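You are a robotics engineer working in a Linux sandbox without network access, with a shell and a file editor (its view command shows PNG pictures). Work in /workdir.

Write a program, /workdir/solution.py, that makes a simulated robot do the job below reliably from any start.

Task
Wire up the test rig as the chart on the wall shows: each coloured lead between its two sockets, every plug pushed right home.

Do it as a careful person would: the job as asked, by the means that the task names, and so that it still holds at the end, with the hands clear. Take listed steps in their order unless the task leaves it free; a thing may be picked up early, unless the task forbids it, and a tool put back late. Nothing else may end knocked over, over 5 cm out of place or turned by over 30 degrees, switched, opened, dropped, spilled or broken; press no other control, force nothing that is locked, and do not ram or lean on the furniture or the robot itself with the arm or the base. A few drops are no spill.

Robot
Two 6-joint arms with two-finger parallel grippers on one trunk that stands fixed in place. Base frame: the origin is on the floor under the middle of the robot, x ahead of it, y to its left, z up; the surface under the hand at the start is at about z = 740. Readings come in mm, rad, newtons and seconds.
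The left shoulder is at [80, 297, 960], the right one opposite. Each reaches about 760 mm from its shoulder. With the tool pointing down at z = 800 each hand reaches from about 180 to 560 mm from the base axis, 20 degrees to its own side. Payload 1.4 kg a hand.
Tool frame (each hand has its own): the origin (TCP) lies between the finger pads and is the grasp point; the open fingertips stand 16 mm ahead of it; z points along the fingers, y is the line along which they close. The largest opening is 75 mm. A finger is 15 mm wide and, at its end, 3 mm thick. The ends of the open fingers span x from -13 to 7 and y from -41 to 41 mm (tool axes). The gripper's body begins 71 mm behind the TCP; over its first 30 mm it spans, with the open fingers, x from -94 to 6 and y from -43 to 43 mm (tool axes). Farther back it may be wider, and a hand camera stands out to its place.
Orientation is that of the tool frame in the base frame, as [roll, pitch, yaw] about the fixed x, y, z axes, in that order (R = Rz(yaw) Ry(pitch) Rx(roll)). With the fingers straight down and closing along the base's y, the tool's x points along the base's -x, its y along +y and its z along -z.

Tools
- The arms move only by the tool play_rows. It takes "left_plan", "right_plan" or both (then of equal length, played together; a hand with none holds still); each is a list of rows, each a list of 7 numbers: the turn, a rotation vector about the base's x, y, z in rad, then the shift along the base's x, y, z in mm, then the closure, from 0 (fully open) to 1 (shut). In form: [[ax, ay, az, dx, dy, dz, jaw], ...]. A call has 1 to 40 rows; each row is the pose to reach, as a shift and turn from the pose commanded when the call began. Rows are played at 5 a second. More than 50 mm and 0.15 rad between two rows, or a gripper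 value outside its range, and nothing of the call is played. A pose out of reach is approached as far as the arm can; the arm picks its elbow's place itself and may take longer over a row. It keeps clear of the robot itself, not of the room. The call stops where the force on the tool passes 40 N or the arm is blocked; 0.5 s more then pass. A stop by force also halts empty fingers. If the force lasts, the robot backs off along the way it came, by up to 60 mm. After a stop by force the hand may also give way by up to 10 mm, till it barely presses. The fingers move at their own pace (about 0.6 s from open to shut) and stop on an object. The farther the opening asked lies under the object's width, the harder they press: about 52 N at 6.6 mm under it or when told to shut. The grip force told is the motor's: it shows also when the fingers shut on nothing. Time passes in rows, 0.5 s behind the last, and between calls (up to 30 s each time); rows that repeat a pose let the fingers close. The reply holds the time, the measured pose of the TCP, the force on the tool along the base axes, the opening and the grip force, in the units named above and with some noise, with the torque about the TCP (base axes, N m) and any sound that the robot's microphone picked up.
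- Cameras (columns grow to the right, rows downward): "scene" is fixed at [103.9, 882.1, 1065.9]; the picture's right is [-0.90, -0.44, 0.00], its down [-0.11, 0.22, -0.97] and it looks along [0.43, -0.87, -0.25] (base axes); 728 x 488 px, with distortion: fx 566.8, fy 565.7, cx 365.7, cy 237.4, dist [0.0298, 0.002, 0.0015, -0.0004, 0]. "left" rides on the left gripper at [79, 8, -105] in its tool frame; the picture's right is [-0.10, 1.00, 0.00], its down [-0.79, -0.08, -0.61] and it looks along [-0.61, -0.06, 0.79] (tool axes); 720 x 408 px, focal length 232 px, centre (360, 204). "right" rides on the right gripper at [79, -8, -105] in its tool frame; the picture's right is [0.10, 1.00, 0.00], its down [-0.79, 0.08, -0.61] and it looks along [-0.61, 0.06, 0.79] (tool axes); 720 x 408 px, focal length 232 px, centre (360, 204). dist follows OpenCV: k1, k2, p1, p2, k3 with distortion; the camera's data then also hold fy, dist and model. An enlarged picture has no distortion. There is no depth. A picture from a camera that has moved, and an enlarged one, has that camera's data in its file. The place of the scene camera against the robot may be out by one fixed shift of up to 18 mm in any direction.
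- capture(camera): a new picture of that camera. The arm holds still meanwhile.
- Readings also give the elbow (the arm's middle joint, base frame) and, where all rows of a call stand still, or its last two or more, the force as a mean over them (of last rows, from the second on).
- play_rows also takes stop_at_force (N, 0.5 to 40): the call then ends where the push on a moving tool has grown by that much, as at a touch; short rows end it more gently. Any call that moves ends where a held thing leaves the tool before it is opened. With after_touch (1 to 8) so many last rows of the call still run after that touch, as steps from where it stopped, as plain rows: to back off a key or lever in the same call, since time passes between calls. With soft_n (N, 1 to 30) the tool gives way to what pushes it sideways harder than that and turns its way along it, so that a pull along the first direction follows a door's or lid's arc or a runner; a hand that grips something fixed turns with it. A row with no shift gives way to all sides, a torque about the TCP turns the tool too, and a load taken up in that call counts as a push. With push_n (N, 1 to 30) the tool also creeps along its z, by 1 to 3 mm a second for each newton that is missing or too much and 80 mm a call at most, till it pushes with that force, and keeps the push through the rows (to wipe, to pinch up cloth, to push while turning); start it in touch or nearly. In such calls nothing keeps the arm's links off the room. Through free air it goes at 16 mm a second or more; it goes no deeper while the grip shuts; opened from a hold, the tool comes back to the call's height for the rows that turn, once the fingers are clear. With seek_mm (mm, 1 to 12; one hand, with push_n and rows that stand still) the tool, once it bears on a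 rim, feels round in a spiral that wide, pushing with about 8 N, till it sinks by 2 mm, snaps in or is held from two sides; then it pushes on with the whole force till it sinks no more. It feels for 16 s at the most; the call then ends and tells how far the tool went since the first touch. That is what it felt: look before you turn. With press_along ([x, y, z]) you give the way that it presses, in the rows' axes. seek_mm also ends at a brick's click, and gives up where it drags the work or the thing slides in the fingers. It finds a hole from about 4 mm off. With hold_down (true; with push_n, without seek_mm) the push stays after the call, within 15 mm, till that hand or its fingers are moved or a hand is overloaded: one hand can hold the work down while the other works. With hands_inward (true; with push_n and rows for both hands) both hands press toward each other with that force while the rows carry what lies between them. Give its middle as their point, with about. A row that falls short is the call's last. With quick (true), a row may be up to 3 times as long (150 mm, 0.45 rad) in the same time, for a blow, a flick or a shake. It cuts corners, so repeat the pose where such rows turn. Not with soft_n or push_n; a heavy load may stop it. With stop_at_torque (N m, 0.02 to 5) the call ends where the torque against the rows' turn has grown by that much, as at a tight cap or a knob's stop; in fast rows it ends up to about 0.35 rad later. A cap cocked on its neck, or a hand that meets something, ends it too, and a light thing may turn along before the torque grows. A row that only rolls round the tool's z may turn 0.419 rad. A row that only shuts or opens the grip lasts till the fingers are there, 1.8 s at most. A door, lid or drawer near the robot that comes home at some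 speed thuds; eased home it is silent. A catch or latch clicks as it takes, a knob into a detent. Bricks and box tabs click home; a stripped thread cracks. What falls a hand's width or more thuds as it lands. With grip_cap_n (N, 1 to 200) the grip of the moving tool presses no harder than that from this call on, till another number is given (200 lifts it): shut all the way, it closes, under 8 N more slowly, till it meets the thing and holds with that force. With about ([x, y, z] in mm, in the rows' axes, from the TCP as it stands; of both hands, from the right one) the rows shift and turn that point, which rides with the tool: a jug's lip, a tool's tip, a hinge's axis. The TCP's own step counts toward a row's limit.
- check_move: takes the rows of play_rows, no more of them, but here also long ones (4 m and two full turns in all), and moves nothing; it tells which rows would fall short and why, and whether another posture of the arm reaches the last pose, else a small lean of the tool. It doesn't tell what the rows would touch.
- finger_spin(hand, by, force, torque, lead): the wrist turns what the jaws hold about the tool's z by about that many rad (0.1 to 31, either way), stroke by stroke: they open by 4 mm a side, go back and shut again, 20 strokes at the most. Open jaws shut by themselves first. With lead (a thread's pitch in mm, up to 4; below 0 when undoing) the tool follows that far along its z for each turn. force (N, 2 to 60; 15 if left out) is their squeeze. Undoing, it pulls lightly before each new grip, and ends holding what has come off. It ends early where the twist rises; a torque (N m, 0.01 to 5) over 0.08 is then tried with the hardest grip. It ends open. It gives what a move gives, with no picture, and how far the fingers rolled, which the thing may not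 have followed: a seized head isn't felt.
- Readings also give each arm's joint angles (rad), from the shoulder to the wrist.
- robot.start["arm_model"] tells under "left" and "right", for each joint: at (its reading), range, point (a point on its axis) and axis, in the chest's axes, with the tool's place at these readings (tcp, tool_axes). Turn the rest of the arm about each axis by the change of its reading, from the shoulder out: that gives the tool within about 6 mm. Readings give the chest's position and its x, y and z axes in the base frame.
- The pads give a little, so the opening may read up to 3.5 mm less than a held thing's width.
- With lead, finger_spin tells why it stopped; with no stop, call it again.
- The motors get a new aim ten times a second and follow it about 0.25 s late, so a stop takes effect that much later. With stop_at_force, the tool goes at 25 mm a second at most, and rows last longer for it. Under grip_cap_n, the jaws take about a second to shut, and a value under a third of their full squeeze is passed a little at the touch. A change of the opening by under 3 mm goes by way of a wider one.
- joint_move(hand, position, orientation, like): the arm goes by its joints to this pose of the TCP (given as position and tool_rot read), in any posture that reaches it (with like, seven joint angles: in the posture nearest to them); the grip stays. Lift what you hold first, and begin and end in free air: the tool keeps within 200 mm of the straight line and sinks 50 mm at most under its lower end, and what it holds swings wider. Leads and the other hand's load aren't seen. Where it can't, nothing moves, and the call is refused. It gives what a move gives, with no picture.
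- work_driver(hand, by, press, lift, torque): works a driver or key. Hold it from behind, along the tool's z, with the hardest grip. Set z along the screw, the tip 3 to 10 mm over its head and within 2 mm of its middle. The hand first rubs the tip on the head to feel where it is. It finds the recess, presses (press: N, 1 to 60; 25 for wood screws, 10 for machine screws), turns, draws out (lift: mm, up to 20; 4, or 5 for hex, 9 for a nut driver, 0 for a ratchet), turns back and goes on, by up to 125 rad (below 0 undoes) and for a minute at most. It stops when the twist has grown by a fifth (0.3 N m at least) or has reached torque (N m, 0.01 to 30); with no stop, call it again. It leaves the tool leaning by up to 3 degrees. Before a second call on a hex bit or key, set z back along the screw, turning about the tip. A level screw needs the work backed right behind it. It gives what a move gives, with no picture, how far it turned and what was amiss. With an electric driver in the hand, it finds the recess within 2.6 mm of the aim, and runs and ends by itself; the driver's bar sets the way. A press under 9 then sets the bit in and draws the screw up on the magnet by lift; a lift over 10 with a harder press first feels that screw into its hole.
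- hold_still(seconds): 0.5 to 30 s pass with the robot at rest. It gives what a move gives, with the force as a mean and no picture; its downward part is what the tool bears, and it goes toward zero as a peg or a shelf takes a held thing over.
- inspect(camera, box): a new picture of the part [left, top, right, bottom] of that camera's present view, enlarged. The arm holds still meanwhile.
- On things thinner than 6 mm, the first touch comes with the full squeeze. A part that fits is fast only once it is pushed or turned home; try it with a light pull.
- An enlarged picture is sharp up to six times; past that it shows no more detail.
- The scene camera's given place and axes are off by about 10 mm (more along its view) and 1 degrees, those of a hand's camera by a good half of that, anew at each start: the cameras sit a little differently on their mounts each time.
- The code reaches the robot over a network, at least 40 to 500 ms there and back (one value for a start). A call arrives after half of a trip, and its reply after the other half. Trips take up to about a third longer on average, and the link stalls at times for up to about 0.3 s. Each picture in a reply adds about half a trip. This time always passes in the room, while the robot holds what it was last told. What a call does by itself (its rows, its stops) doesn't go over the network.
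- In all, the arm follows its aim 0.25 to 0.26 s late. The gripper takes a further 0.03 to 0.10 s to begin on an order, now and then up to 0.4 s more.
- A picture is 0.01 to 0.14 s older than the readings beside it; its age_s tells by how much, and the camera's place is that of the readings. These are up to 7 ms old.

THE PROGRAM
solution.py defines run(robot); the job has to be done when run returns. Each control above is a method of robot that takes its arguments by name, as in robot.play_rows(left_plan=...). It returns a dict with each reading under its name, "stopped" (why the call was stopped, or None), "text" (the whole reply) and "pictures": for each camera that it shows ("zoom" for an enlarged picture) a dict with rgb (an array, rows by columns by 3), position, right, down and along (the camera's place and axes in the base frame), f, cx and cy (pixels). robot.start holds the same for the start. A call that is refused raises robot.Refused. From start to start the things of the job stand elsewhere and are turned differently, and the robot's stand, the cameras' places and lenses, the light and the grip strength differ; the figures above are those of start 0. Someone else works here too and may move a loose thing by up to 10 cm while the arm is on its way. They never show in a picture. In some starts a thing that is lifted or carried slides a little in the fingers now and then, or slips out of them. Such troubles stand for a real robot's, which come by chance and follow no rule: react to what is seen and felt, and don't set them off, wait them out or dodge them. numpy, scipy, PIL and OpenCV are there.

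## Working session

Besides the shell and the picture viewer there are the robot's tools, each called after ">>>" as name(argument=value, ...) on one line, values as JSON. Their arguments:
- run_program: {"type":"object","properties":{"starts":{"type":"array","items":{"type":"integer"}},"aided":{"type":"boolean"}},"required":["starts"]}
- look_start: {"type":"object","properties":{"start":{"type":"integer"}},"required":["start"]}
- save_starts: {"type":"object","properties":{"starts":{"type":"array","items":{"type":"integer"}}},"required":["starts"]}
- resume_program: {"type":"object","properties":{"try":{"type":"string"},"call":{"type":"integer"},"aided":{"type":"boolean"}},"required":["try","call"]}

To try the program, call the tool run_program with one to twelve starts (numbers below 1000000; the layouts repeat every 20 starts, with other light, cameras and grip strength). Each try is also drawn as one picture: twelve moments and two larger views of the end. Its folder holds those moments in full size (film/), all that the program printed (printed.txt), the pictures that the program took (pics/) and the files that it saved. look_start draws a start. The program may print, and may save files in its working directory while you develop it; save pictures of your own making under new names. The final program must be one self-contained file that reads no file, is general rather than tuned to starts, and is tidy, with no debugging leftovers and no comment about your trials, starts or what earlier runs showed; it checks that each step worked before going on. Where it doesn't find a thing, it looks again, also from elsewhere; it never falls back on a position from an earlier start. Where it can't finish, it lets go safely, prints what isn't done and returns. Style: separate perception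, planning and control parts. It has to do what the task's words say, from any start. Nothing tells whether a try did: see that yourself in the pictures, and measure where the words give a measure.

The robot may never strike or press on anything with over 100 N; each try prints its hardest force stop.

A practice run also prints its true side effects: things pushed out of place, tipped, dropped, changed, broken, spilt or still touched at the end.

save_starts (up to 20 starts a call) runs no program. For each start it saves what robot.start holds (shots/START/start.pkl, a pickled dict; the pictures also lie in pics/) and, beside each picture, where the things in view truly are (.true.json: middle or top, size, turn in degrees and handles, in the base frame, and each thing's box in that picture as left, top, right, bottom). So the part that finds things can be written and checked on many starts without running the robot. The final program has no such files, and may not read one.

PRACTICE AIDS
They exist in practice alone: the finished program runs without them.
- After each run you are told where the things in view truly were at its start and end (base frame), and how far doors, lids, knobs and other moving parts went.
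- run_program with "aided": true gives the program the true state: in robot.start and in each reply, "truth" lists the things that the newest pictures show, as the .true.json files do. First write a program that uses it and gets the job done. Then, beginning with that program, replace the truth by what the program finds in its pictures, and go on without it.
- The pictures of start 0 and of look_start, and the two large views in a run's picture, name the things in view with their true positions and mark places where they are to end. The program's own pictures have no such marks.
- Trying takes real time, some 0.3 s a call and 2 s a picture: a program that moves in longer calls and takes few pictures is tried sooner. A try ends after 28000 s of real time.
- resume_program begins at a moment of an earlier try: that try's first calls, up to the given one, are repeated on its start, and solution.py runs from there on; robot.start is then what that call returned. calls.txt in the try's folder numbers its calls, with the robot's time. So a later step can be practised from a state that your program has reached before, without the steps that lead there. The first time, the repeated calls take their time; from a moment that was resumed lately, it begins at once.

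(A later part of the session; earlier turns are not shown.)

```bash
cd /workdir && cat src/k_job.py src/m_job.py
```

```text
# ----------------------------------------------------------------------------------------------
# Control: getting to know the place
# ----------------------------------------------------------------------------------------------

def calibrate_camera(arm):
    """Find how the hand's camera sits on its mount, from the fingertips before unlike backgrounds."""
    views = []
    for x, y, z, tilt in ((300, 280, 950, 0), (400, 240, 930, 55), (330, 200, 930, -5), (380, 330, 980, 70),
                          (300, 380, 900, 10)):
        arm.move(arm.from_base(hand_pose((x, y * arm.outward, z), 0, np.radians(tilt))), opening=FULL_OPENING)
        view = arm.snap((240, 130, 480, 266))
        view.camera, view.hidden[:] = arm.calibration.given_mount, False
        views.append(view)
        marks = fingertip_marks(views) if len(views) > 1 else None
        if marks:
            arm.calibration.take_fingertips(view, marks)
            return
    raise Trouble(f"the {arm.side} camera does not show its fingertips")


def locate(arm, view, panel, keep=True):
    """Put a picture's camera right by the print on the rig. Returns whether that worked."""
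    expected = view.camera
    for reach in (15.0, 3.0):
        marks = panel.marks(view, reach)
        if len(marks.points) < 8:
            view.camera = expected
            return False
        arm.calibration.take_rig(view, marks, keep and reach < 5)
    return True


def locate_by_shape(arm, view, panel):
    """Fit a picture's camera to the rings and edges; if they fit, remember the print."""
    arm.calibration.take_rig(view, ring_marks(view), keep=False)
    rings = ring_marks(view)
    marks = rings + edge_marks(view)
    arm.calibration.take_rig(view, marks, keep=False)
    shown = np.isfinite(view.sample(view.project(SOCKETS[:, None] + np.outer((-14, 0, 14), Y)))).all((1, 2)).sum()
    if (np.abs(rings.misses(view)) < 3).sum() / 2 < max(5, 0.75 * shown):
        return False
    arm.calibration.take_rig(view, marks)
    panel.learn(view)
    return True


def find_rig(arm, panel, middle):
    """Find the rig, looking first from before this y of the base frame."""
    calibration = arm.calibration
    for x, aside, z, tilt in ((370, 0, 890, 32), (350, -80, 870, 36), (330, 70, 900, 30), (400, -40, 850, 38)):
        arm.move(arm.from_base(hand_pose((x, middle + aside * arm.outward, z), 0, np.radians(tilt))))
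        view, state = arm.snap(), calibration.state.copy()
        view.camera = calibration.rig() @ view.camera
        marks = find_socket_row(view)
        if marks:
            calibration.state[1] = np.median(view.hit(marks.pixels, 0, state[0])[:, 1] - marks.points[:, 1])
            calibration.take_rig(view, marks, keep=False)
            if locate_by_shape(arm, view, panel):
                return
        calibration.state = state
    raise Trouble(f"the {arm.side} camera does not find the rig")


def survey(arm, panel, middle):
    """Calibrate an arm on the rig, and learn the print on its half from close by."""
    calibrate_camera(arm)
    find_rig(arm, panel, middle)
    for y, z in ((170, 110), (0, 80)) if arm.outward > 0 else ((-340, 110), (-200, 80)):
        arm.move(within_reach(arm, hand_pose((-90, y, z), 0, np.radians(36))))
        view = arm.snap()
        locate(arm, view, panel, keep=False)
        locate_by_shape(arm, view, panel)


# ----------------------------------------------------------------------------------------------
# Control: the job
# ----------------------------------------------------------------------------------------------

@dataclass
class Load:
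    """A plug in the hand: as it lay before, and its frame in the tool's."""
    plug: Plug
    held: np.ndarray


def attempt(step):
    try:
        step()
    except Trouble as trouble:
        print(trouble)


class Job:
    HOME_GAP = 2.3                               # a plug that looks farther out is pushed again
    FEELERS = [(0, 0), (0, 2), (0, -2), (2, 0), (-2, 0), (0, 4), (0, -4), (2, 2.5), (-2, 2.5), (0, 6)]

    def __init__(self, robot):
        self.arms = [Arm(robot, side) for side in ("left", "right")]
        self.busy = None                         # the one arm that is over the bench
        self.load = None
        self.panel, self.bench = Panel(), Bench()
        self.wiring = {}                         # colour -> its two sockets
        self.plugged = set()                     # the sockets that have their plugs

    def open_sockets(self, colour):
        return [socket for socket in self.wiring[colour] if socket not in self.plugged]

    def loops(self):
        return [pair for colour, pair in self.wiring.items() if not self.open_sockets(colour)]

    # -- getting about --

    def travel(self, arm, goal):
        """Go to a goal by way of a height that clears all leads. Empty fingers close, to catch none."""
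        self.use(arm)
        here = arm.tool
        step = difference(goal, here)
        near = np.linalg.norm(step[:2]) < 40 and np.linalg.norm(step[3:]) < 0.7
        ways = [] if near else [at_height(end, TRAVEL_HEIGHT) for end in (here, goal) if end[2, 3] < TRAVEL_HEIGHT]
        arm.move(*ways, goal, opening=None if self.load else IDLE_OPENING)

    def park(self, arm):
        rest = arm.from_base(hand_pose((330, 500 * arm.outward, 970), 0, np.radians(15)))
        arm.move(at_height(arm.tool, max(arm.tool[2, 3], 180)), rest)

    def use(self, arm):
        if self.busy not in (None, arm):
            self.park(self.busy)
        self.busy = arm

    def arm_for(self, place):
        return min(self.arms, key=lambda arm: strain(arm, place) - 120 * (arm is self.busy))

    # -- looking --

    def look(self, arm):
        view = arm.snap()
        locate(arm, view, self.panel)
        return view

    def look_down(self, arm, position, colours):
        """Look at the bench under the hand, for the loose plugs of these colours."""
        self.travel(arm, within_reach(arm, hand_pose(position, 0, np.radians(8))))
        self.bench.note(self.look(arm), {colour: len(self.open_sockets(colour)) for colour in colours})

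    def overview(self, y, colours, x=-140.0):
        self.look_down(self.arm_for((x, y, 0)), (x, y, 190), colours)

    def search(self, colour):
        """Look over the bench until a loose plug of this colour is found."""
        here = self.busy.tool[1, 3]
        for x in (-140, -250, -60):
            for y in sorted((230, 60, -110, -280, -450), key=lambda y: abs(y - here)):
                self.overview(y, [colour], x)
                if self.bench.lying[colour]:
                    return
        self.bench.doubts[colour].clear()
        raise Trouble(f"no loose {colour} plug is to be seen")

    def read_wiring(self, arm):
        for x, y, z, tilt in ((-70, -40, 350, 70), (-120, 0, 370, 72), (-60, -80, 330, 78)):
            self.travel(arm, within_reach(arm, hand_pose((x, y, z), 0, np.radians(tilt))))
            wiring = read_chart(arm.zoom([(140, 230, 350), (140, -380, 350)], 360))
            if wiring:
                self.wiring = wiring
                return
        raise Trouble("the chart can't be read")

    def examine(self, arm, plug):
        """Look at a plug from above and from the side. Returns it as it really lies, or None."""
        colour = plug.colour
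        self.look_down(arm, (min(plug.place[0] + 10, -40), plug.place[1], TRAVEL_HEIGHT), [colour])
        near = [seen for seen in self.bench.lying[colour] if seen is not plug and plug.distance(seen.place) < 60]
        if near:
            plug = min(near, key=lambda seen: plug.distance(seen.place))
            views = [arm.zoom(plug.place, 200)]
            self.travel(arm, side_view(arm, plug))
            self.look(arm)
            views.append(arm.zoom([plug.place, plug.place + 35 * unit(views[0].eye - plug.place)], 260))
            frame, share = plug_in_space([(view, likeness(view)[colour]) for view in views], plug.frame)
            seated = any(np.linalg.norm((frame - in_socket(socket))[:3, 3]) < 15 for socket in self.plugged)
            if share > 0.42 and not seated:
                return Plug(colour, frame, plug.score)
        self.bench.doubt(plug)
        return None

    def inspect(self, socket):
        """Look at a socket from above: how its plug sits in it, as a gap and a roll, or None."""
        arm = self.arm_for(SOCKETS[socket])
        goal = within_reach(arm, hand_pose((-45, SOCKETS[socket, 1], TRAVEL_HEIGHT), 0, np.radians(18)))
        self.travel(arm, goal)
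        self.look(arm)
        gap, roll, clearness = seated_plug(arm.zoom(in_socket(socket)[:3, 3], 180), socket)
        return (gap, roll) if clearness > 0.45 else None

    # -- handling a plug --

    def straddle(self, arm, goal):
        """Come down with closed fingers, which part any leads in the way, and open them round a thing."""
        self.travel(arm, shifted(goal, 30 * Z))
        arm.settle(shifted(goal, 15 * Z), -Z, FINGERTIP * Z, 1.5)
        arm.grip(PICK_OPENING)
        arm.move(at_height(arm.tool, goal[2, 3] + 0.3), pace=5, touching=True)

    def pick(self, arm, plug, hold):
        """Grasp a plug. Returns whether it is in the hand; if not, something is in the fingers' way."""
        self.straddle(arm, plug.frame @ hold)
        held = centred(inverse(arm.tool) @ plug.frame)
        along, _, above = (inverse(held) - hold)[:3, 3]
        if -5 < along < 8 and above < 6:
            arm.grip(0)
        width = arm.opening
        if 9.0 < width < 12.8:
            self.load = Load(plug, held)
            return True
        self.release(arm)
        if width < 9.0:
            self.bench.doubt(plug)
            raise Trouble(f"the fingers missed the {plug.colour} plug")
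        return False

    def draw_out(self, plug):
        """Pinch a plug's cable lightly, and draw the plug away from what keeps the fingers off it."""
        arm, goal, pull = cable_hold(self.arms, plug, self.bench, self.plugged)
        self.straddle(arm, goal)
        arm.grip(IDLE_OPENING)
        arm.move(shifted(arm.tool, pull + 5 * Z), pace=10, touching=True)
        self.release(arm)

    def release(self, arm):
        """Open the fingers and lift them off the plug; its cable must not make it come along."""
        arm.grip(max(RELEASE_OPENING, arm.opening + 4))
        self.load = None
        across = arm.tool[:3, 1]
        low = shifted(arm.tool, 16 * unit(Z - across * across[2]))
        for opening, height in ((45, 35), (65, 60), (65, 90)):
            arm.move(low, pace=10, touching=True)
            arm.move(shifted(low, height * Z), pace=15, opening=opening)
            arm.grip(IDLE_OPENING)
            if arm.squeeze < 3:
                return
        arm.grip(FULL_OPENING)
        raise Trouble("a lead keeps hanging between the fingers")

    def check_load(self, arm):
        if arm.opening < 8:
            raise Trouble(f"the {self.load.plug.colour} plug slipped out of the fingers")

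    def lay_down(self, arm, spot):
        goal = spot @ inverse(self.load.held)
        self.travel(arm, shifted(goal, 15 * Z))
        self.check_load(arm)
        arm.move(shifted(goal, 0.5 * Z), pace=5, touching=True)
        colour = self.load.plug.colour
        self.bench.lying[colour].insert(0, Plug(colour, spot))
        self.release(arm)

    def insert(self, arm, socket):
        """Bring the plug in the hand to a socket, feel for the hole and push it home."""
        expected = self.load.held
        seat = seat_for(arm, socket, inverse(expected), self.plugged)
        if seat is None:
            raise Trouble(f"the {arm.side} arm does not reach {SOCKET_NAMES[socket]} with this hold")
        self.travel(arm, shifted(seat, -(PIN_LENGTH + 20) * X) @ inverse(expected))
        self.check_load(arm)
        arm.approach(shifted(seat, -(PIN_LENGTH + 10) * X) @ inverse(expected), X)
        self.look(arm)
        frame = arm.tool @ expected
        seen = inverse(arm.tool) @ held_plug(arm.zoom(frame[:3, 3], 160), frame)
        agree = np.linalg.norm(apply(seen, PIN_TIP) - apply(expected, PIN_TIP)) < 2
        longer = 0.0                             # how much farther than thought the pin stands out
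        for (across, upward), held in itertools.product(self.FEELERS, [seen] if agree else [seen, expected]):
            held = held @ pose(position=X * longer)
            depth = self.feel(arm, seat @ pose(position=(0, across, upward)) @ inverse(held), apply(held, PIN_TIP))
            if depth > 4.0:
                depth = self.push_home(arm, apply(held, PIN_TIP))
                if arm.heard_snap or depth > 7.5:
                    self.plugged.add(socket)
                    self.release(arm)
                    return
            self.check_load(arm)
            longer -= 0.6 * depth
        raise Trouble(f"the {self.load.plug.colour} plug does not find {SOCKET_NAMES[socket]}")

    def feel(self, arm, home, tip):
        """Push the pin gently toward the tool pose `home`. Returns how deep its tip got."""
        self.back_off(arm, tip, 3.0)
        arm.settle(shifted(home, -(PIN_LENGTH + 4) * X), X, tip, 0.8)
        way = 6.0 - apply(arm.tool, tip)[0]
        shares, forces = [0.15, 0.3, 0.45, 0.6, 0.75, 0.9, 1, 1, 1, 1, 1], [0, 0, 0, 2, 4, 6, 8, 8, 8, 4, 0]
        arm.push([shifted(arm.tool, share * way * X) for share in shares], forces, tip)
        return apply(arm.tool, tip)[0]

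    def back_off(self, arm, tip, gap):
        """Draw the pin straight back until its tip is that far before the sockets."""
        way = apply(arm.tool, tip)[0] + gap
        if way > 1:
            arm.move(shifted(arm.tool, -min(way, 30) * X), pace=8, touching=True)

    def push_home(self, arm, tip, forces=(18.0, 24.0)):
        """Push harder and harder until the plug snaps in. Returns how deep its tip got."""
        arm.heard_snap = False
        shares = np.array([0.3, 0.6, 0.8, 0.95, 1, 1, 1, 0.6, 0.2, 0, 0])
        for force in forces:
            rest = max(0.0, PIN_LENGTH - apply(arm.tool, tip)[0])
            arm.push([shifted(arm.tool, X * rest * min(1, k / 5)) for k in range(1, 12)], force * shares, tip)
            if arm.heard_snap:
                break
        return apply(arm.tool, tip)[0]

    def recover(self):
        """After a trouble: put down what the hand holds, and get clear."""
        arm = self.busy

        def put_back():
            plug = self.load.plug
            self.back_off(arm, apply(self.load.held, PIN_TIP), 15.0)
            self.lay_down(arm, level_frame([*plug.place[:2], BODY[2]], plug.yaw))

        for _ in range(2):
            if self.load and arm.opening > 8:
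                attempt(put_back)
        if self.load or arm.tool[2, 3] < 60:
            attempt(lambda: self.release(arm))

    # -- the steps of the job --

    def persist(self, step, tries):
        """Repeat a step until it tells that it is done."""
        for _ in range(tries):
            try:
                if step():
                    return True
            except Trouble as trouble:
                print(trouble)
                self.recover()
        return False

    def fetch(self, plug, plan):
        """Examine a plug and run the errand that `plan` has for it. Returns whether that was done."""
        errand = plan(plug)
        plug = self.examine(errand.arm if errand else self.arm_for(plug.place), plug)
        if plug is None:
            return False
        errand = plan(plug)
        if errand is None:
            self.bench.doubt(plug)
        if errand is None or not self.pick(errand.arm, plug, errand.hold):
            self.draw_out(plug)
            return False
        self.bench.forget(plug)
        self.bench.doubts[plug.colour].clear()
        if errand.socket is None:
            self.lay_down(errand.arm, errand.spot)
        else:
            self.insert(errand.arm, errand.socket)
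        return True

    def lay_end(self, colour, side, y, tolerance, loops):
        """Lay a lead's plug on one side (1 left, -1 right) near y, beside these loops. Returns whether it lies so."""
        if not self.bench.lying[colour]:
            self.search(colour)
        plug = max(self.bench.lying[colour], key=lambda plug: side * plug.place[1])
        if abs(plug.place[1] - y) < tolerance and clearance(plug.place[1], loops) >= LOOP_MARGIN:
            return True
        laid = self.fetch(plug, lambda plug: laying_errand(self.arms, plug, y, loops, self.bench, self.plugged))
        self.look_down(self.busy, (-110, (2 * y + plug.place[1]) / 3, 160), [colour])
        return laid

    def lay_aside(self, colour, y, loops):
        """Lay a lead around this y, the nearer plug first so that its cable does not cross."""
        way = 1 if y > self.places(colour).mean() else -1
        for tolerance, side in itertools.product((35.0, np.inf), (way, -way)):
            self.persist(lambda: self.lay_end(colour, side, y + side * Schedule.PLUGS[1], tolerance, loops), 4)

    def wire(self, colour):
        """Take one more step toward having both plugs of a lead in their sockets."""
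        if self.open_sockets(colour):
            if not self.bench.lying[colour]:
                self.search(colour)
            plug, socket = first_end(self.bench.lying[colour], self.open_sockets(colour))
            self.fetch(plug, lambda plug: socket_errand(self.arms, plug, socket, self.loops(), self.bench, self.plugged))
            if socket in self.plugged and not self.busy.heard_snap:
                self.persist(lambda: self.make_sure(colour, socket), 3)
        return not self.open_sockets(colour)

    def make_sure(self, colour, socket):
        """Look whether a socket's plug is home; if it stands out, push it in again."""
        sitting = self.inspect(socket)
        if sitting is None:
            self.plugged.discard(socket)
            return True
        gap, roll = sitting
        if gap < self.HOME_GAP:
            return True
        hold = grasp(TILTS[0])
        for arm in sorted(self.arms, key=lambda arm: strain(arm, SOCKETS[socket])):
            seat = seat_for(arm, socket, hold, self.plugged)
            if seat is not None:
                if self.pick(arm, Plug(colour, shifted(seat, -gap * X)), hold):
                    self.push_home(arm, apply(self.load.held, PIN_TIP), (18.0, 24.0, 28.0))
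                    self.release(arm)
                break
        return False

    def places(self, colour):
        """The ys of a lead's loose plugs, or a guess."""
        return np.array([plug.place[1] for plug in self.bench.lying[colour]] or [SOCKETS[self.wiring[colour], 1].mean()])

    def schedule(self, colours):
        lying = {colour: self.places(colour) for colour in colours}
        return Schedule(self.wiring, lying, inverse(self.busy.calibration.rig())[1, 3])

    def next_lead(self, left):
        """Clear the place for the next of the leads that are left, and wire it. Returns its colour."""
        attempt(lambda: self.overview(SOCKETS[self.wiring[self.schedule(left).order[0]], 1].mean(), left))
        schedule = self.schedule(left)
        colour = schedule.order[0]
        for other, y in schedule.moves.get(colour, {}).items():
            loops = self.loops() + [self.wiring[c] for c in schedule.order[:schedule.order.index(other)]]
            self.lay_aside(other, y, loops)
        self.persist(lambda: self.wire(colour), 12)
        return colour

    def prepare(self):
        """Calibrate both arms, read the chart and see where the leads lie."""
        left, right = self.arms
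        self.use(left)
        survey(left, self.panel, 210)
        self.park(right)
        self.read_wiring(left)
        self.look_down(left, (-140, 120, 190), COLOURS)
        self.use(right)
        survey(right, self.panel, min(-90, apply(left.calibration.rig(), (0, -220, 0))[1]))
        self.look_down(right, (-140, -260, 190), COLOURS)
        return True

    def check_all(self):
        """Make sure of every plug. Returns the sockets whose plugs could not be seen to be home."""
        colours = {socket: colour for colour, pair in self.wiring.items() for socket in pair}
        sure = {socket for socket in sorted(self.plugged, reverse=self.busy.outward < 0)
                if self.persist(lambda: self.make_sure(colours[socket], socket), 4)}
        return sorted(set(colours) - (sure & self.plugged))

    def wire_all(self):
        """Returns the sockets that are left without their plug pushed home."""
        for _ in range(3):
            left = [colour for colour in COLOURS if self.open_sockets(colour)]
            while left:
                left.remove(self.next_lead(left))
            missing = self.check_all()
            if not missing:
                break
        return missing

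    def run(self):
        if not self.persist(self.prepare, 3):
            print("Not done: no lead is wired, as the rig or its chart could not be made out.")
        elif missing := self.wire_all():
            print("Not done: no plug is home in", ", ".join(SOCKET_NAMES[socket] for socket in missing))
        else:
            print("All leads are wired.")
        self.persist(lambda: self.park(self.busy) or True, 2)


def run(robot):
    Job(robot).run()
```

```bash
cd /workdir && cat src/d_plugs.py src/e_held.py
```

```text
# ----------------------------------------------------------------------------------------------
# Perception: leads and plugs
# ----------------------------------------------------------------------------------------------

# A plug's frame lies in the middle of its body; x points along its pin.
BODY = np.array([14.0, 6.0, 6.0])                # half sizes
ROUNDING, PIN_LENGTH = 1.2, 13.0

# Each material against the bench, lit and shaded: log of red to green, of blue to green, of brightness.
MATERIALS = {
    "green": [(-0.95, -0.30, -0.35), (-0.70, -0.20, -0.80)],
    "red": [(0.88, 0.20, -0.35), (0.68, 0.30, -0.85)],
    "white": [(-0.09, 0.13, 0.55), (-0.06, 0.12, -0.25)],
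    "black": [(-0.12, 0.25, -0.60), (-0.15, 0.32, -1.30)],
    "orange": [(0.38, -0.42, 0.00), (0.42, -0.10, -0.60)],
    "yellow": [(0.00, -0.95, 0.05), (0.06, -0.45, -0.55)],
    "blue": [(-0.55, 0.72, -0.15), (-0.40, 0.60, -0.75)],
    "bench": [(0.00, -0.02, 0.25), (0.00, 0.07, -0.65)],
}
COLOURS = list(MATERIALS)[:-1]
BENCH = Sheet(np.array([-8.0, 420.0, BODY[2]]), -X, -Y, (340, 1040))


@dataclass(eq=False)
class Plug:
    colour: str
    frame: np.ndarray
    score: float = 1.0

    @property
    def place(self):
        return self.frame[:3, 3]

    @property
    def yaw(self):
        return np.arctan2(self.frame[1, 0], self.frame[0, 0])

    def distance(self, place):
        """How far a place lies from the plug, seen from above."""
        return np.linalg.norm((self.place - place)[:2])


def level_frame(position, yaw):
    return pose(turn(Z * yaw), position)


def in_socket(socket, gap=0.0, roll=0.0):
    """The frame of a plug on a socket's axis, that far from home."""
    return pose(turn(X * roll), SOCKETS[socket] - X * (BODY[0] + gap))


def centred(held):
    """A plug's frame in the tool's, once the pads have squared it and brought it to their middle."""
    along = unit(held[:3, 0] * [1, 0, 1])
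    across = Y * np.sign(held[1, 1])
    return pose(np.c_[along, across, np.cross(along, across)], held[:3, 3] * [1, 0, 1])


def tint(rgb, reference):
    ratio = np.log(rgb + 8) - np.log(reference + 8)
    return np.stack([ratio[..., 0] - ratio[..., 1], ratio[..., 2] - ratio[..., 1], ratio.mean(-1)], -1)


def bench_colour(view):
    patch = view.flatten(Sheet(np.array([-10.0, 320.0, 0.0]), -4 * X, -4 * Y, (60, 240))).reshape(-1, 3)
    patch = patch[np.isfinite(patch).all(1)]
    if len(patch) < 20:
        raise Trouble("the picture does not show the bench")
    return np.median(patch, axis=0)


def likeness(view, bench=None):
    """For each lead's colour, a picture of how much each pixel looks like it (0 to 1)."""
    weights = np.float32([1, 1, 0.35])
    seen = tint(cv2.GaussianBlur(view.rgb, (0, 0), 0.7), bench_colour(view) if bench is None else bench) * weights
    distances = []
    for lit, shaded in np.float32(list(MATERIALS.values())) * weights:
        offset, span = seen - lit, shaded - lit
        distances.append(((offset - np.clip(offset @ span / (span @ span), 0, 1)[..., None] * span) ** 2).sum(-1))
    nearness = 1 / (np.float32(distances) + 4e-4)
    return dict(zip(COLOURS, nearness / nearness.sum(0)))


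def plug_template():
    """Points in a lying plug's frame, their way out of the plug, and how its colour counts there."""
    groups = [(np.linspace(-12, 12, 7), (-4.5, -1.5, 1.5, 4.5), (0, 0), 0.8),
              ((-17, -19.5, -22), (-1.5, 1.5), (0, 0), 0.12),
              ((-25, -28, -31), (0,), (0, 0), 0.08),
              ((17, 20, 23), (-4, 0, 4), (1, 0), -0.3)]
    for side in (-1, 1):
        groups += [(np.linspace(-12, 12, 5), (9 * side,), (0, side), -0.1),
                   ((-20, -24, -28), (7.5 * side,), (-1, 0.3 * side), -0.07)]
    rows = [(x, y, 0, *out, 0, weight / len(xs) / len(ys)) for xs, ys, out, weight in groups for x in xs for y in ys]
    return np.split(np.array(rows, float), [3, 6], axis=1)


def plug_parts(frame):
    """The body and the sleeve of a plug, as convex parts."""
    corners = np.array(list(itertools.product((-1, 1), repeat=3)))
    return [apply(frame, corners * BODY), apply(frame, corners * (8, 4, 4) - X * (BODY[0] + 6))]


def shows_bench(view, points):
    """Which of these points on the bench the picture shows from steeply enough."""
    steep = np.linalg.norm(points - view.eye, axis=-1) < 2.7 * view.eye[2]
    return steep & np.isfinite(view.sample(view.project(points))[..., 0])


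def on_bench(flat, points, unknown):
    """Look up points in a picture that lies on the bench."""
    cells = BENCH.cell(points)[..., ::-1].astype(np.float32)
    values = cv2.remap(flat, cells, None, cv2.INTER_LINEAR, borderValue=np.nan)
    return np.where(np.isnan(values), unknown, values)


def cable_cue(flat, frame):
    """How much more clearly a cable runs on behind a plug than before it (-1 to 1)."""
    fan = np.array([[(x, y * x / 4, 0) for y in np.linspace(-1, 1, 15)] for x in (32, 36, 40, 44)])
    behind, before = (on_bench(flat, apply(frame, fan * way), 0.0).max(1).mean() for way in (-1, 1))
    return behind - before


def lying_plugs(view, colour, like):
    """The plugs of this colour that lie on the bench, the clearest first."""
    template, outward, weights = plug_template()
    yaws = np.radians(np.arange(-180, 180, 7.5))
    points = BENCH.point(*np.indices(BENCH.shape))
    pixels, shown = view.project(points), shows_bench(view, points)
    plugs = []
    while len(plugs) < 3:
        flat = np.where(shown, view.sample(pixels, like), np.float32(np.nan))
        solid = cv2.blur(np.nan_to_num(flat), (8, 8))[::2, ::2]
        places = points[::2, ::2][solid > max(0.55, np.sort(solid, None)[-3000])]
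        if not len(places):
            break
        smear = (places - view.eye) * [1, 1, 0] * BODY[2] / view.eye[2]
        scores = np.empty((len(places), len(yaws)))
        for k, yaw in enumerate(yaws):
            rotation = turn(Z * yaw).T
            aside = np.sign(smear @ (outward @ rotation).T)[..., None] * smear[:, None]
            scores[:, k] = on_bench(flat, places[:, None] + template @ rotation + aside, 0.4) @ weights[:, 0]
        i, k = np.unravel_index(scores.argmax(), scores.shape)
        if scores[i, k] < 0.5:
            break
        near = np.linalg.norm(places - places[i], axis=1) < 15
        reverse = scores * np.outer(near, np.cos(yaws - yaws[k]) < -0.8)
        both = [Plug(colour, level_frame(places[i], yaws[k]), scores[i, k])
                for i, k in ((i, k), np.unravel_index(reverse.argmax(), scores.shape))]
        plugs.append(max(both, key=lambda plug: plug.score + 0.2 * cable_cue(flat, plug.frame)))
        like = np.where(cover(view, plug_parts(plugs[-1].frame), view.lens[0, 0] / 200), np.float32(0), like)
    return plugs


def outline(view, frame, spacing=1.5):
    """Points on the outline of a plug's body (plug frame), each with its outward normal."""
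    eye, inner = apply(inverse(frame), view.eye), BODY - ROUNDING
    points, normals = [], []
    for along in range(3):
        for signs in itertools.product((-1, 1), repeat=2):
            corner = np.insert(signs, along, 0)
            if np.sum((eye * corner > inner)[corner != 0]) != 1:
                continue
            steps = np.linspace(-1, 1, round(2 * inner[along] / spacing)) * (inner[along] - 0.5)
            edge = corner * inner + steps[:, None] * np.eye(3)[along]
            normal = unit(np.cross(edge - eye, np.eye(3)[along]))
            normal *= np.sign(normal @ corner)[:, None]
            points.append(edge + ROUNDING * normal)
            normals.append(normal)
    points, normals = np.concatenate(points), np.concatenate(normals)
    rays = unit(points - eye)
    sleeve = np.outer(np.linspace(-BODY[0] - 30, -BODY[0], 16), X) - eye
    distance = np.linalg.norm(np.cross(rays[:, None], sleeve), axis=2)
    free = (distance > np.linspace(1.5, 5.5, 16)).all(1) | (points[:, 0] > -BODY[0] + 6)
    return points[free], normals[free]


def fit_plug(views, frame, freedoms, reaches=(5.0, 2.5, 1.5), step=0.25):
    """Fit a plug's frame to its outline in (view, likeness) pairs.

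    freedoms: how far it may be off, as shifts and turns along its own axes.
    Returns the frame and the share of the outline that was found.
    """
    freedoms, expected, change, share = np.array(freedoms, float), frame, np.zeros(6), 0.0

    def moved(change):
        return expected @ nudged(np.eye(4), change * freedoms)

    for reach in reaches:
        offsets = np.arange(-reach - 1, reach + 1 + step, step)
        found, total = [], 0
        for view, like in views:
            points, normals = outline(view, frame)
            lines = apply(frame, points[:, None] + offsets[:, None] * normals[:, None])
            drops = -ndimage.gaussian_filter1d(view.sample(view.project(lines), like), 0.6 / step, axis=1, order=1)
            total += np.isfinite(drops).all(1).sum()
            for point, normal, drop in zip(points, normals, drops):
                place, height = peak(np.nan_to_num(drop) * (1 - 0.4 * (offsets / offsets[-1]) ** 2))
                if height > 0.1 * step and np.isfinite(drop).all():
                    found.append((point, frame[:3, :3] @ normal,
                                  apply(frame, point + normal * (offsets[0] + place[0] * step))))
        if len(found) < 6:
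            return frame, 0.0
        points, normals, seen = map(np.array, zip(*found))

        def gaps(change):
            return ((apply(moved(change), points) - seen) * normals).sum(1)

        change = least_squares(lambda c: np.r_[robust(gaps(c) / (0.2 * reach)), c], change, method="lm").x
        frame, share = moved(change), np.sum(np.abs(gaps(change)) < 0.8) / total
    return frame, share


def plug_contrast(view, like, frame):
    """How much more the picture has of a plug's colour inside the body's outline than outside."""
    points, normals = outline(view, frame, 3.0)
    inner, outer = (view.sample(view.project(apply(frame, points + way * normals)), like) for way in (-2, 2))
    return np.nan_to_num(inner - outer, nan=0.3).mean()


def plug_in_space(views, flat):
    """A plug's frame from two (view, likeness) pairs, since its cable may hold it off the bench.

    flat: where the first view shows it if it lies flat. Also returns the share of its outline found.
    """
    flat, _ = fit_plug(views[:1], flat, (5, 5, 1e-3, 1e-3, 1e-3, 0.2))
    ray = flat[:3, 3] - views[0][0].eye
    ray /= ray[2]
    guesses = [(shifted(flat, ray * lift) @ pose(turn(Y * dip)), 0.002 * abs(lift) + max(0.1 * dip, -0.4 * dip))
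               for lift in np.arange(-3, 48, 1.5) for dip in np.radians(np.arange(-40, 41, 8))
               if lift > BODY[0] * abs(np.sin(dip)) - 3.5]
    frame, _ = max(guesses, key=lambda guess: sum(plug_contrast(*pair, guess[0]) for pair in views) - guess[1])
    frame, share = fit_plug(views, frame, (3, 3, 2, 0.1, 0.05, 0.15), reaches=(3.0, 2.0, 1.5))
    along, place = frame[:3, 0], frame[:3, 3]
    if place[2] < BODY[2] + 2 and abs(along[2]) < 0.15:
        along = unit(along * [1, 1, 0])
    afloat = place[2] - BODY[2] - BODY[0] * abs(along[2])
    across = unit(np.cross(Z, along))
    return pose(np.c_[along, across, np.cross(along, across)], place - ray * afloat * (afloat < 2)), share


class Bench:
    """What lies on the bench, as far as the pictures have shown it."""

    def __init__(self):
        self.litter = np.full(BENCH.shape, np.nan, np.float32)
        self.lying = {colour: [] for colour in COLOURS}
        self.doubts = {colour: [] for colour in COLOURS}       # places where a plug was seen in error

    def note(self, view, wanted):
        """Take in a picture. wanted: for each colour, how many of its plugs lie about."""
        likes, points = likeness(view), BENCH.point(*np.indices(BENCH.shape))
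        seen = view.sample(view.project(points), sum(likes.values()))
        self.litter = np.where(shows_bench(view, points), seen > 0.6, self.litter).astype(np.float32)

        def whole(plug):
            return shows_bench(view, apply(plug.frame, np.outer((-24, 0, 18), X))).all()

        for colour, count in wanted.items():
            found, known = lying_plugs(view, colour, likes[colour]), self.lying[colour]
            ranked = sorted([plug for plug in found if whole(plug)] + [plug for plug in known if not whole(plug)],
                            key=lambda plug: -self.belief(plug) - 0.1 * (plug in found))
            kept = []
            for plug in ranked + [plug for plug in found if not whole(plug)]:
                if self.belief(plug) > 0.4 and all(plug.distance(other.place) > 20 for other in kept):
                    kept.append(plug)
            self.lying[colour] = kept[:count]

    def belief(self, plug):
        return plug.score - 0.22 * sum(plug.distance(place) < 25 for place in self.doubts[plug.colour])

    def forget(self, plug):
        self.lying[plug.colour] = [other for other in self.lying[plug.colour] if plug.distance(other.place) > 15]

    def doubt(self, plug):
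        self.forget(plug)
        self.doubts[plug.colour].append(plug.place)

    def clutter(self, frames, xs=range(-30, 29, 3), ys=range(-18, 19, 3)):
        """For each plug's frame, how much lies on this part of the bench around it."""
        area = np.array([(x, y, 0, 1) for x in xs for y in ys], float)
        return on_bench(self.litter, (frames @ area.T).transpose(0, 2, 1)[..., :3], 0.15).mean(1)


# ----------------------------------------------------------------------------------------------
# Perception: a plug in the hand or in its socket
# ----------------------------------------------------------------------------------------------

def colour_steps(view, inner, outer, own):
    """How clearly the plug's own colour ends between each inner point and its outer one (0 to 1)."""
    inside, outside = (tint(view.sample(view.project(points)), own) for points in (inner, outer))
    step = np.linalg.norm(inside - outside, axis=-1)
    foreign = [np.linalg.norm(side * np.float32([1, 1, 0.25]), axis=-1) for side in (inside, outside)]
    return np.nan_to_num(np.tanh(step / 0.2) * (0.6 + 0.4 * np.tanh((foreign[1] - foreign[0]) / 0.1)), nan=0.2)


def rear_ridge(view, frame, shifts):
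    """How clearly a plug's lit top ends at its shaded back, for each shift of the plug (0 to 1)."""
    top, back = (np.array([(x, y, z) for y in np.linspace(-4, 4, 9)]) + shifts[:, None]
                 for x, z in ((0.5 - BODY[0], BODY[2] - 0.3), (-BODY[0], BODY[2] - 1.7)))
    step = tint(*(view.sample(view.project(apply(frame, line))) for line in (top, back)))[..., 2]
    return np.nan_to_num(np.tanh(np.maximum(step, 0) / 0.15), nan=0.2).mean(1)


def own_colour(view, frame, profile):
    """A plug's colour, from lines across it at these (x, z) of its frame."""
    points = [[(x, y, z) for x, z in profile for y in np.linspace(-4, 4, 9)]]
    return np.nanmedian(view.sample(view.project(apply(frame, points)))[0], axis=0)


def held_plug(view, frame):
    """Find how high and how steeply a plug sits between the fingers, from its front and rear edges."""
    lifts = np.arange(-10, 10.1, 0.2)
    own = own_colour(view, frame, ((-14, 4), (-14, -2), (-8, 6)))

    def edge(x, z, ys):
        points = np.array([[(x, y, z + lift) for y in ys] for lift in lifts])
        return colour_steps(view, *(apply(frame, points + Z * way * np.sign(z)) for way in (-0.5, 0.5)), own)

    front = np.sort(edge(BODY[0] - 1, BODY[2], np.linspace(-4, 4, 12)), axis=1)[:, :9].mean(1)
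    corners = [edge(1 - BODY[0], -BODY[2], side * np.linspace(3, 4.6, 4)).mean(1) for side in (-1, 1)]
    rear = (0.4 * np.max(corners, axis=0) + 0.25 * np.min(corners, axis=0)
            + 0.35 * rear_ridge(view, frame, np.outer(lifts, Z)))
    front, rear = (ndimage.gaussian_filter1d(profile, 1.5) for profile in (front, rear))
    unlikely = 0.04 * (np.abs(lifts[:, None]) + np.abs(lifts) + np.abs(lifts[:, None] - lifts))
    i, k = np.unravel_index((front[:, None] + rear - unlikely).argmax(), unlikely.shape)
    pitch = np.arctan2(lifts[i] - lifts[k], 2 * BODY[0] - 2)
    return frame @ pose(turn(-Y * pitch), Z * (lifts[i] + lifts[k]) / 2)


def seated_plug(view, socket):
    """How far a socket's plug is from home, its roll, and how clearly its outline shows (0 to 1)."""
    gaps, rolls = np.arange(-1.0, 13.0, 0.25), np.radians(np.arange(-45, 45, 5))
    own = own_colour(view, in_socket(socket), ((-12, 5), (-8, 5), (-4, 5), (0, 5)))
    shifts, scores = -np.outer(gaps, X), []
    for roll in rolls:
        frame = in_socket(socket, 0.0, roll)
        points, normals = outline(view, frame, 0.7)
        inner, outer = (apply(frame, points + way * normals + shifts[:, None]) for way in (-0.6, 0.6))
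        steps, front = colour_steps(view, inner, outer, own), normals[:, 0] > 0.3
        scores.append((steps[:, front].mean(1) + steps[:, ~front].mean(1) + rear_ridge(view, frame, shifts)) / 3)
    scores = ndimage.gaussian_filter1d(scores, 1.5, axis=1)
    k, i = np.unravel_index(scores.argmax(), scores.shape)
    return gaps[i], rolls[k], scores[k, i]
```

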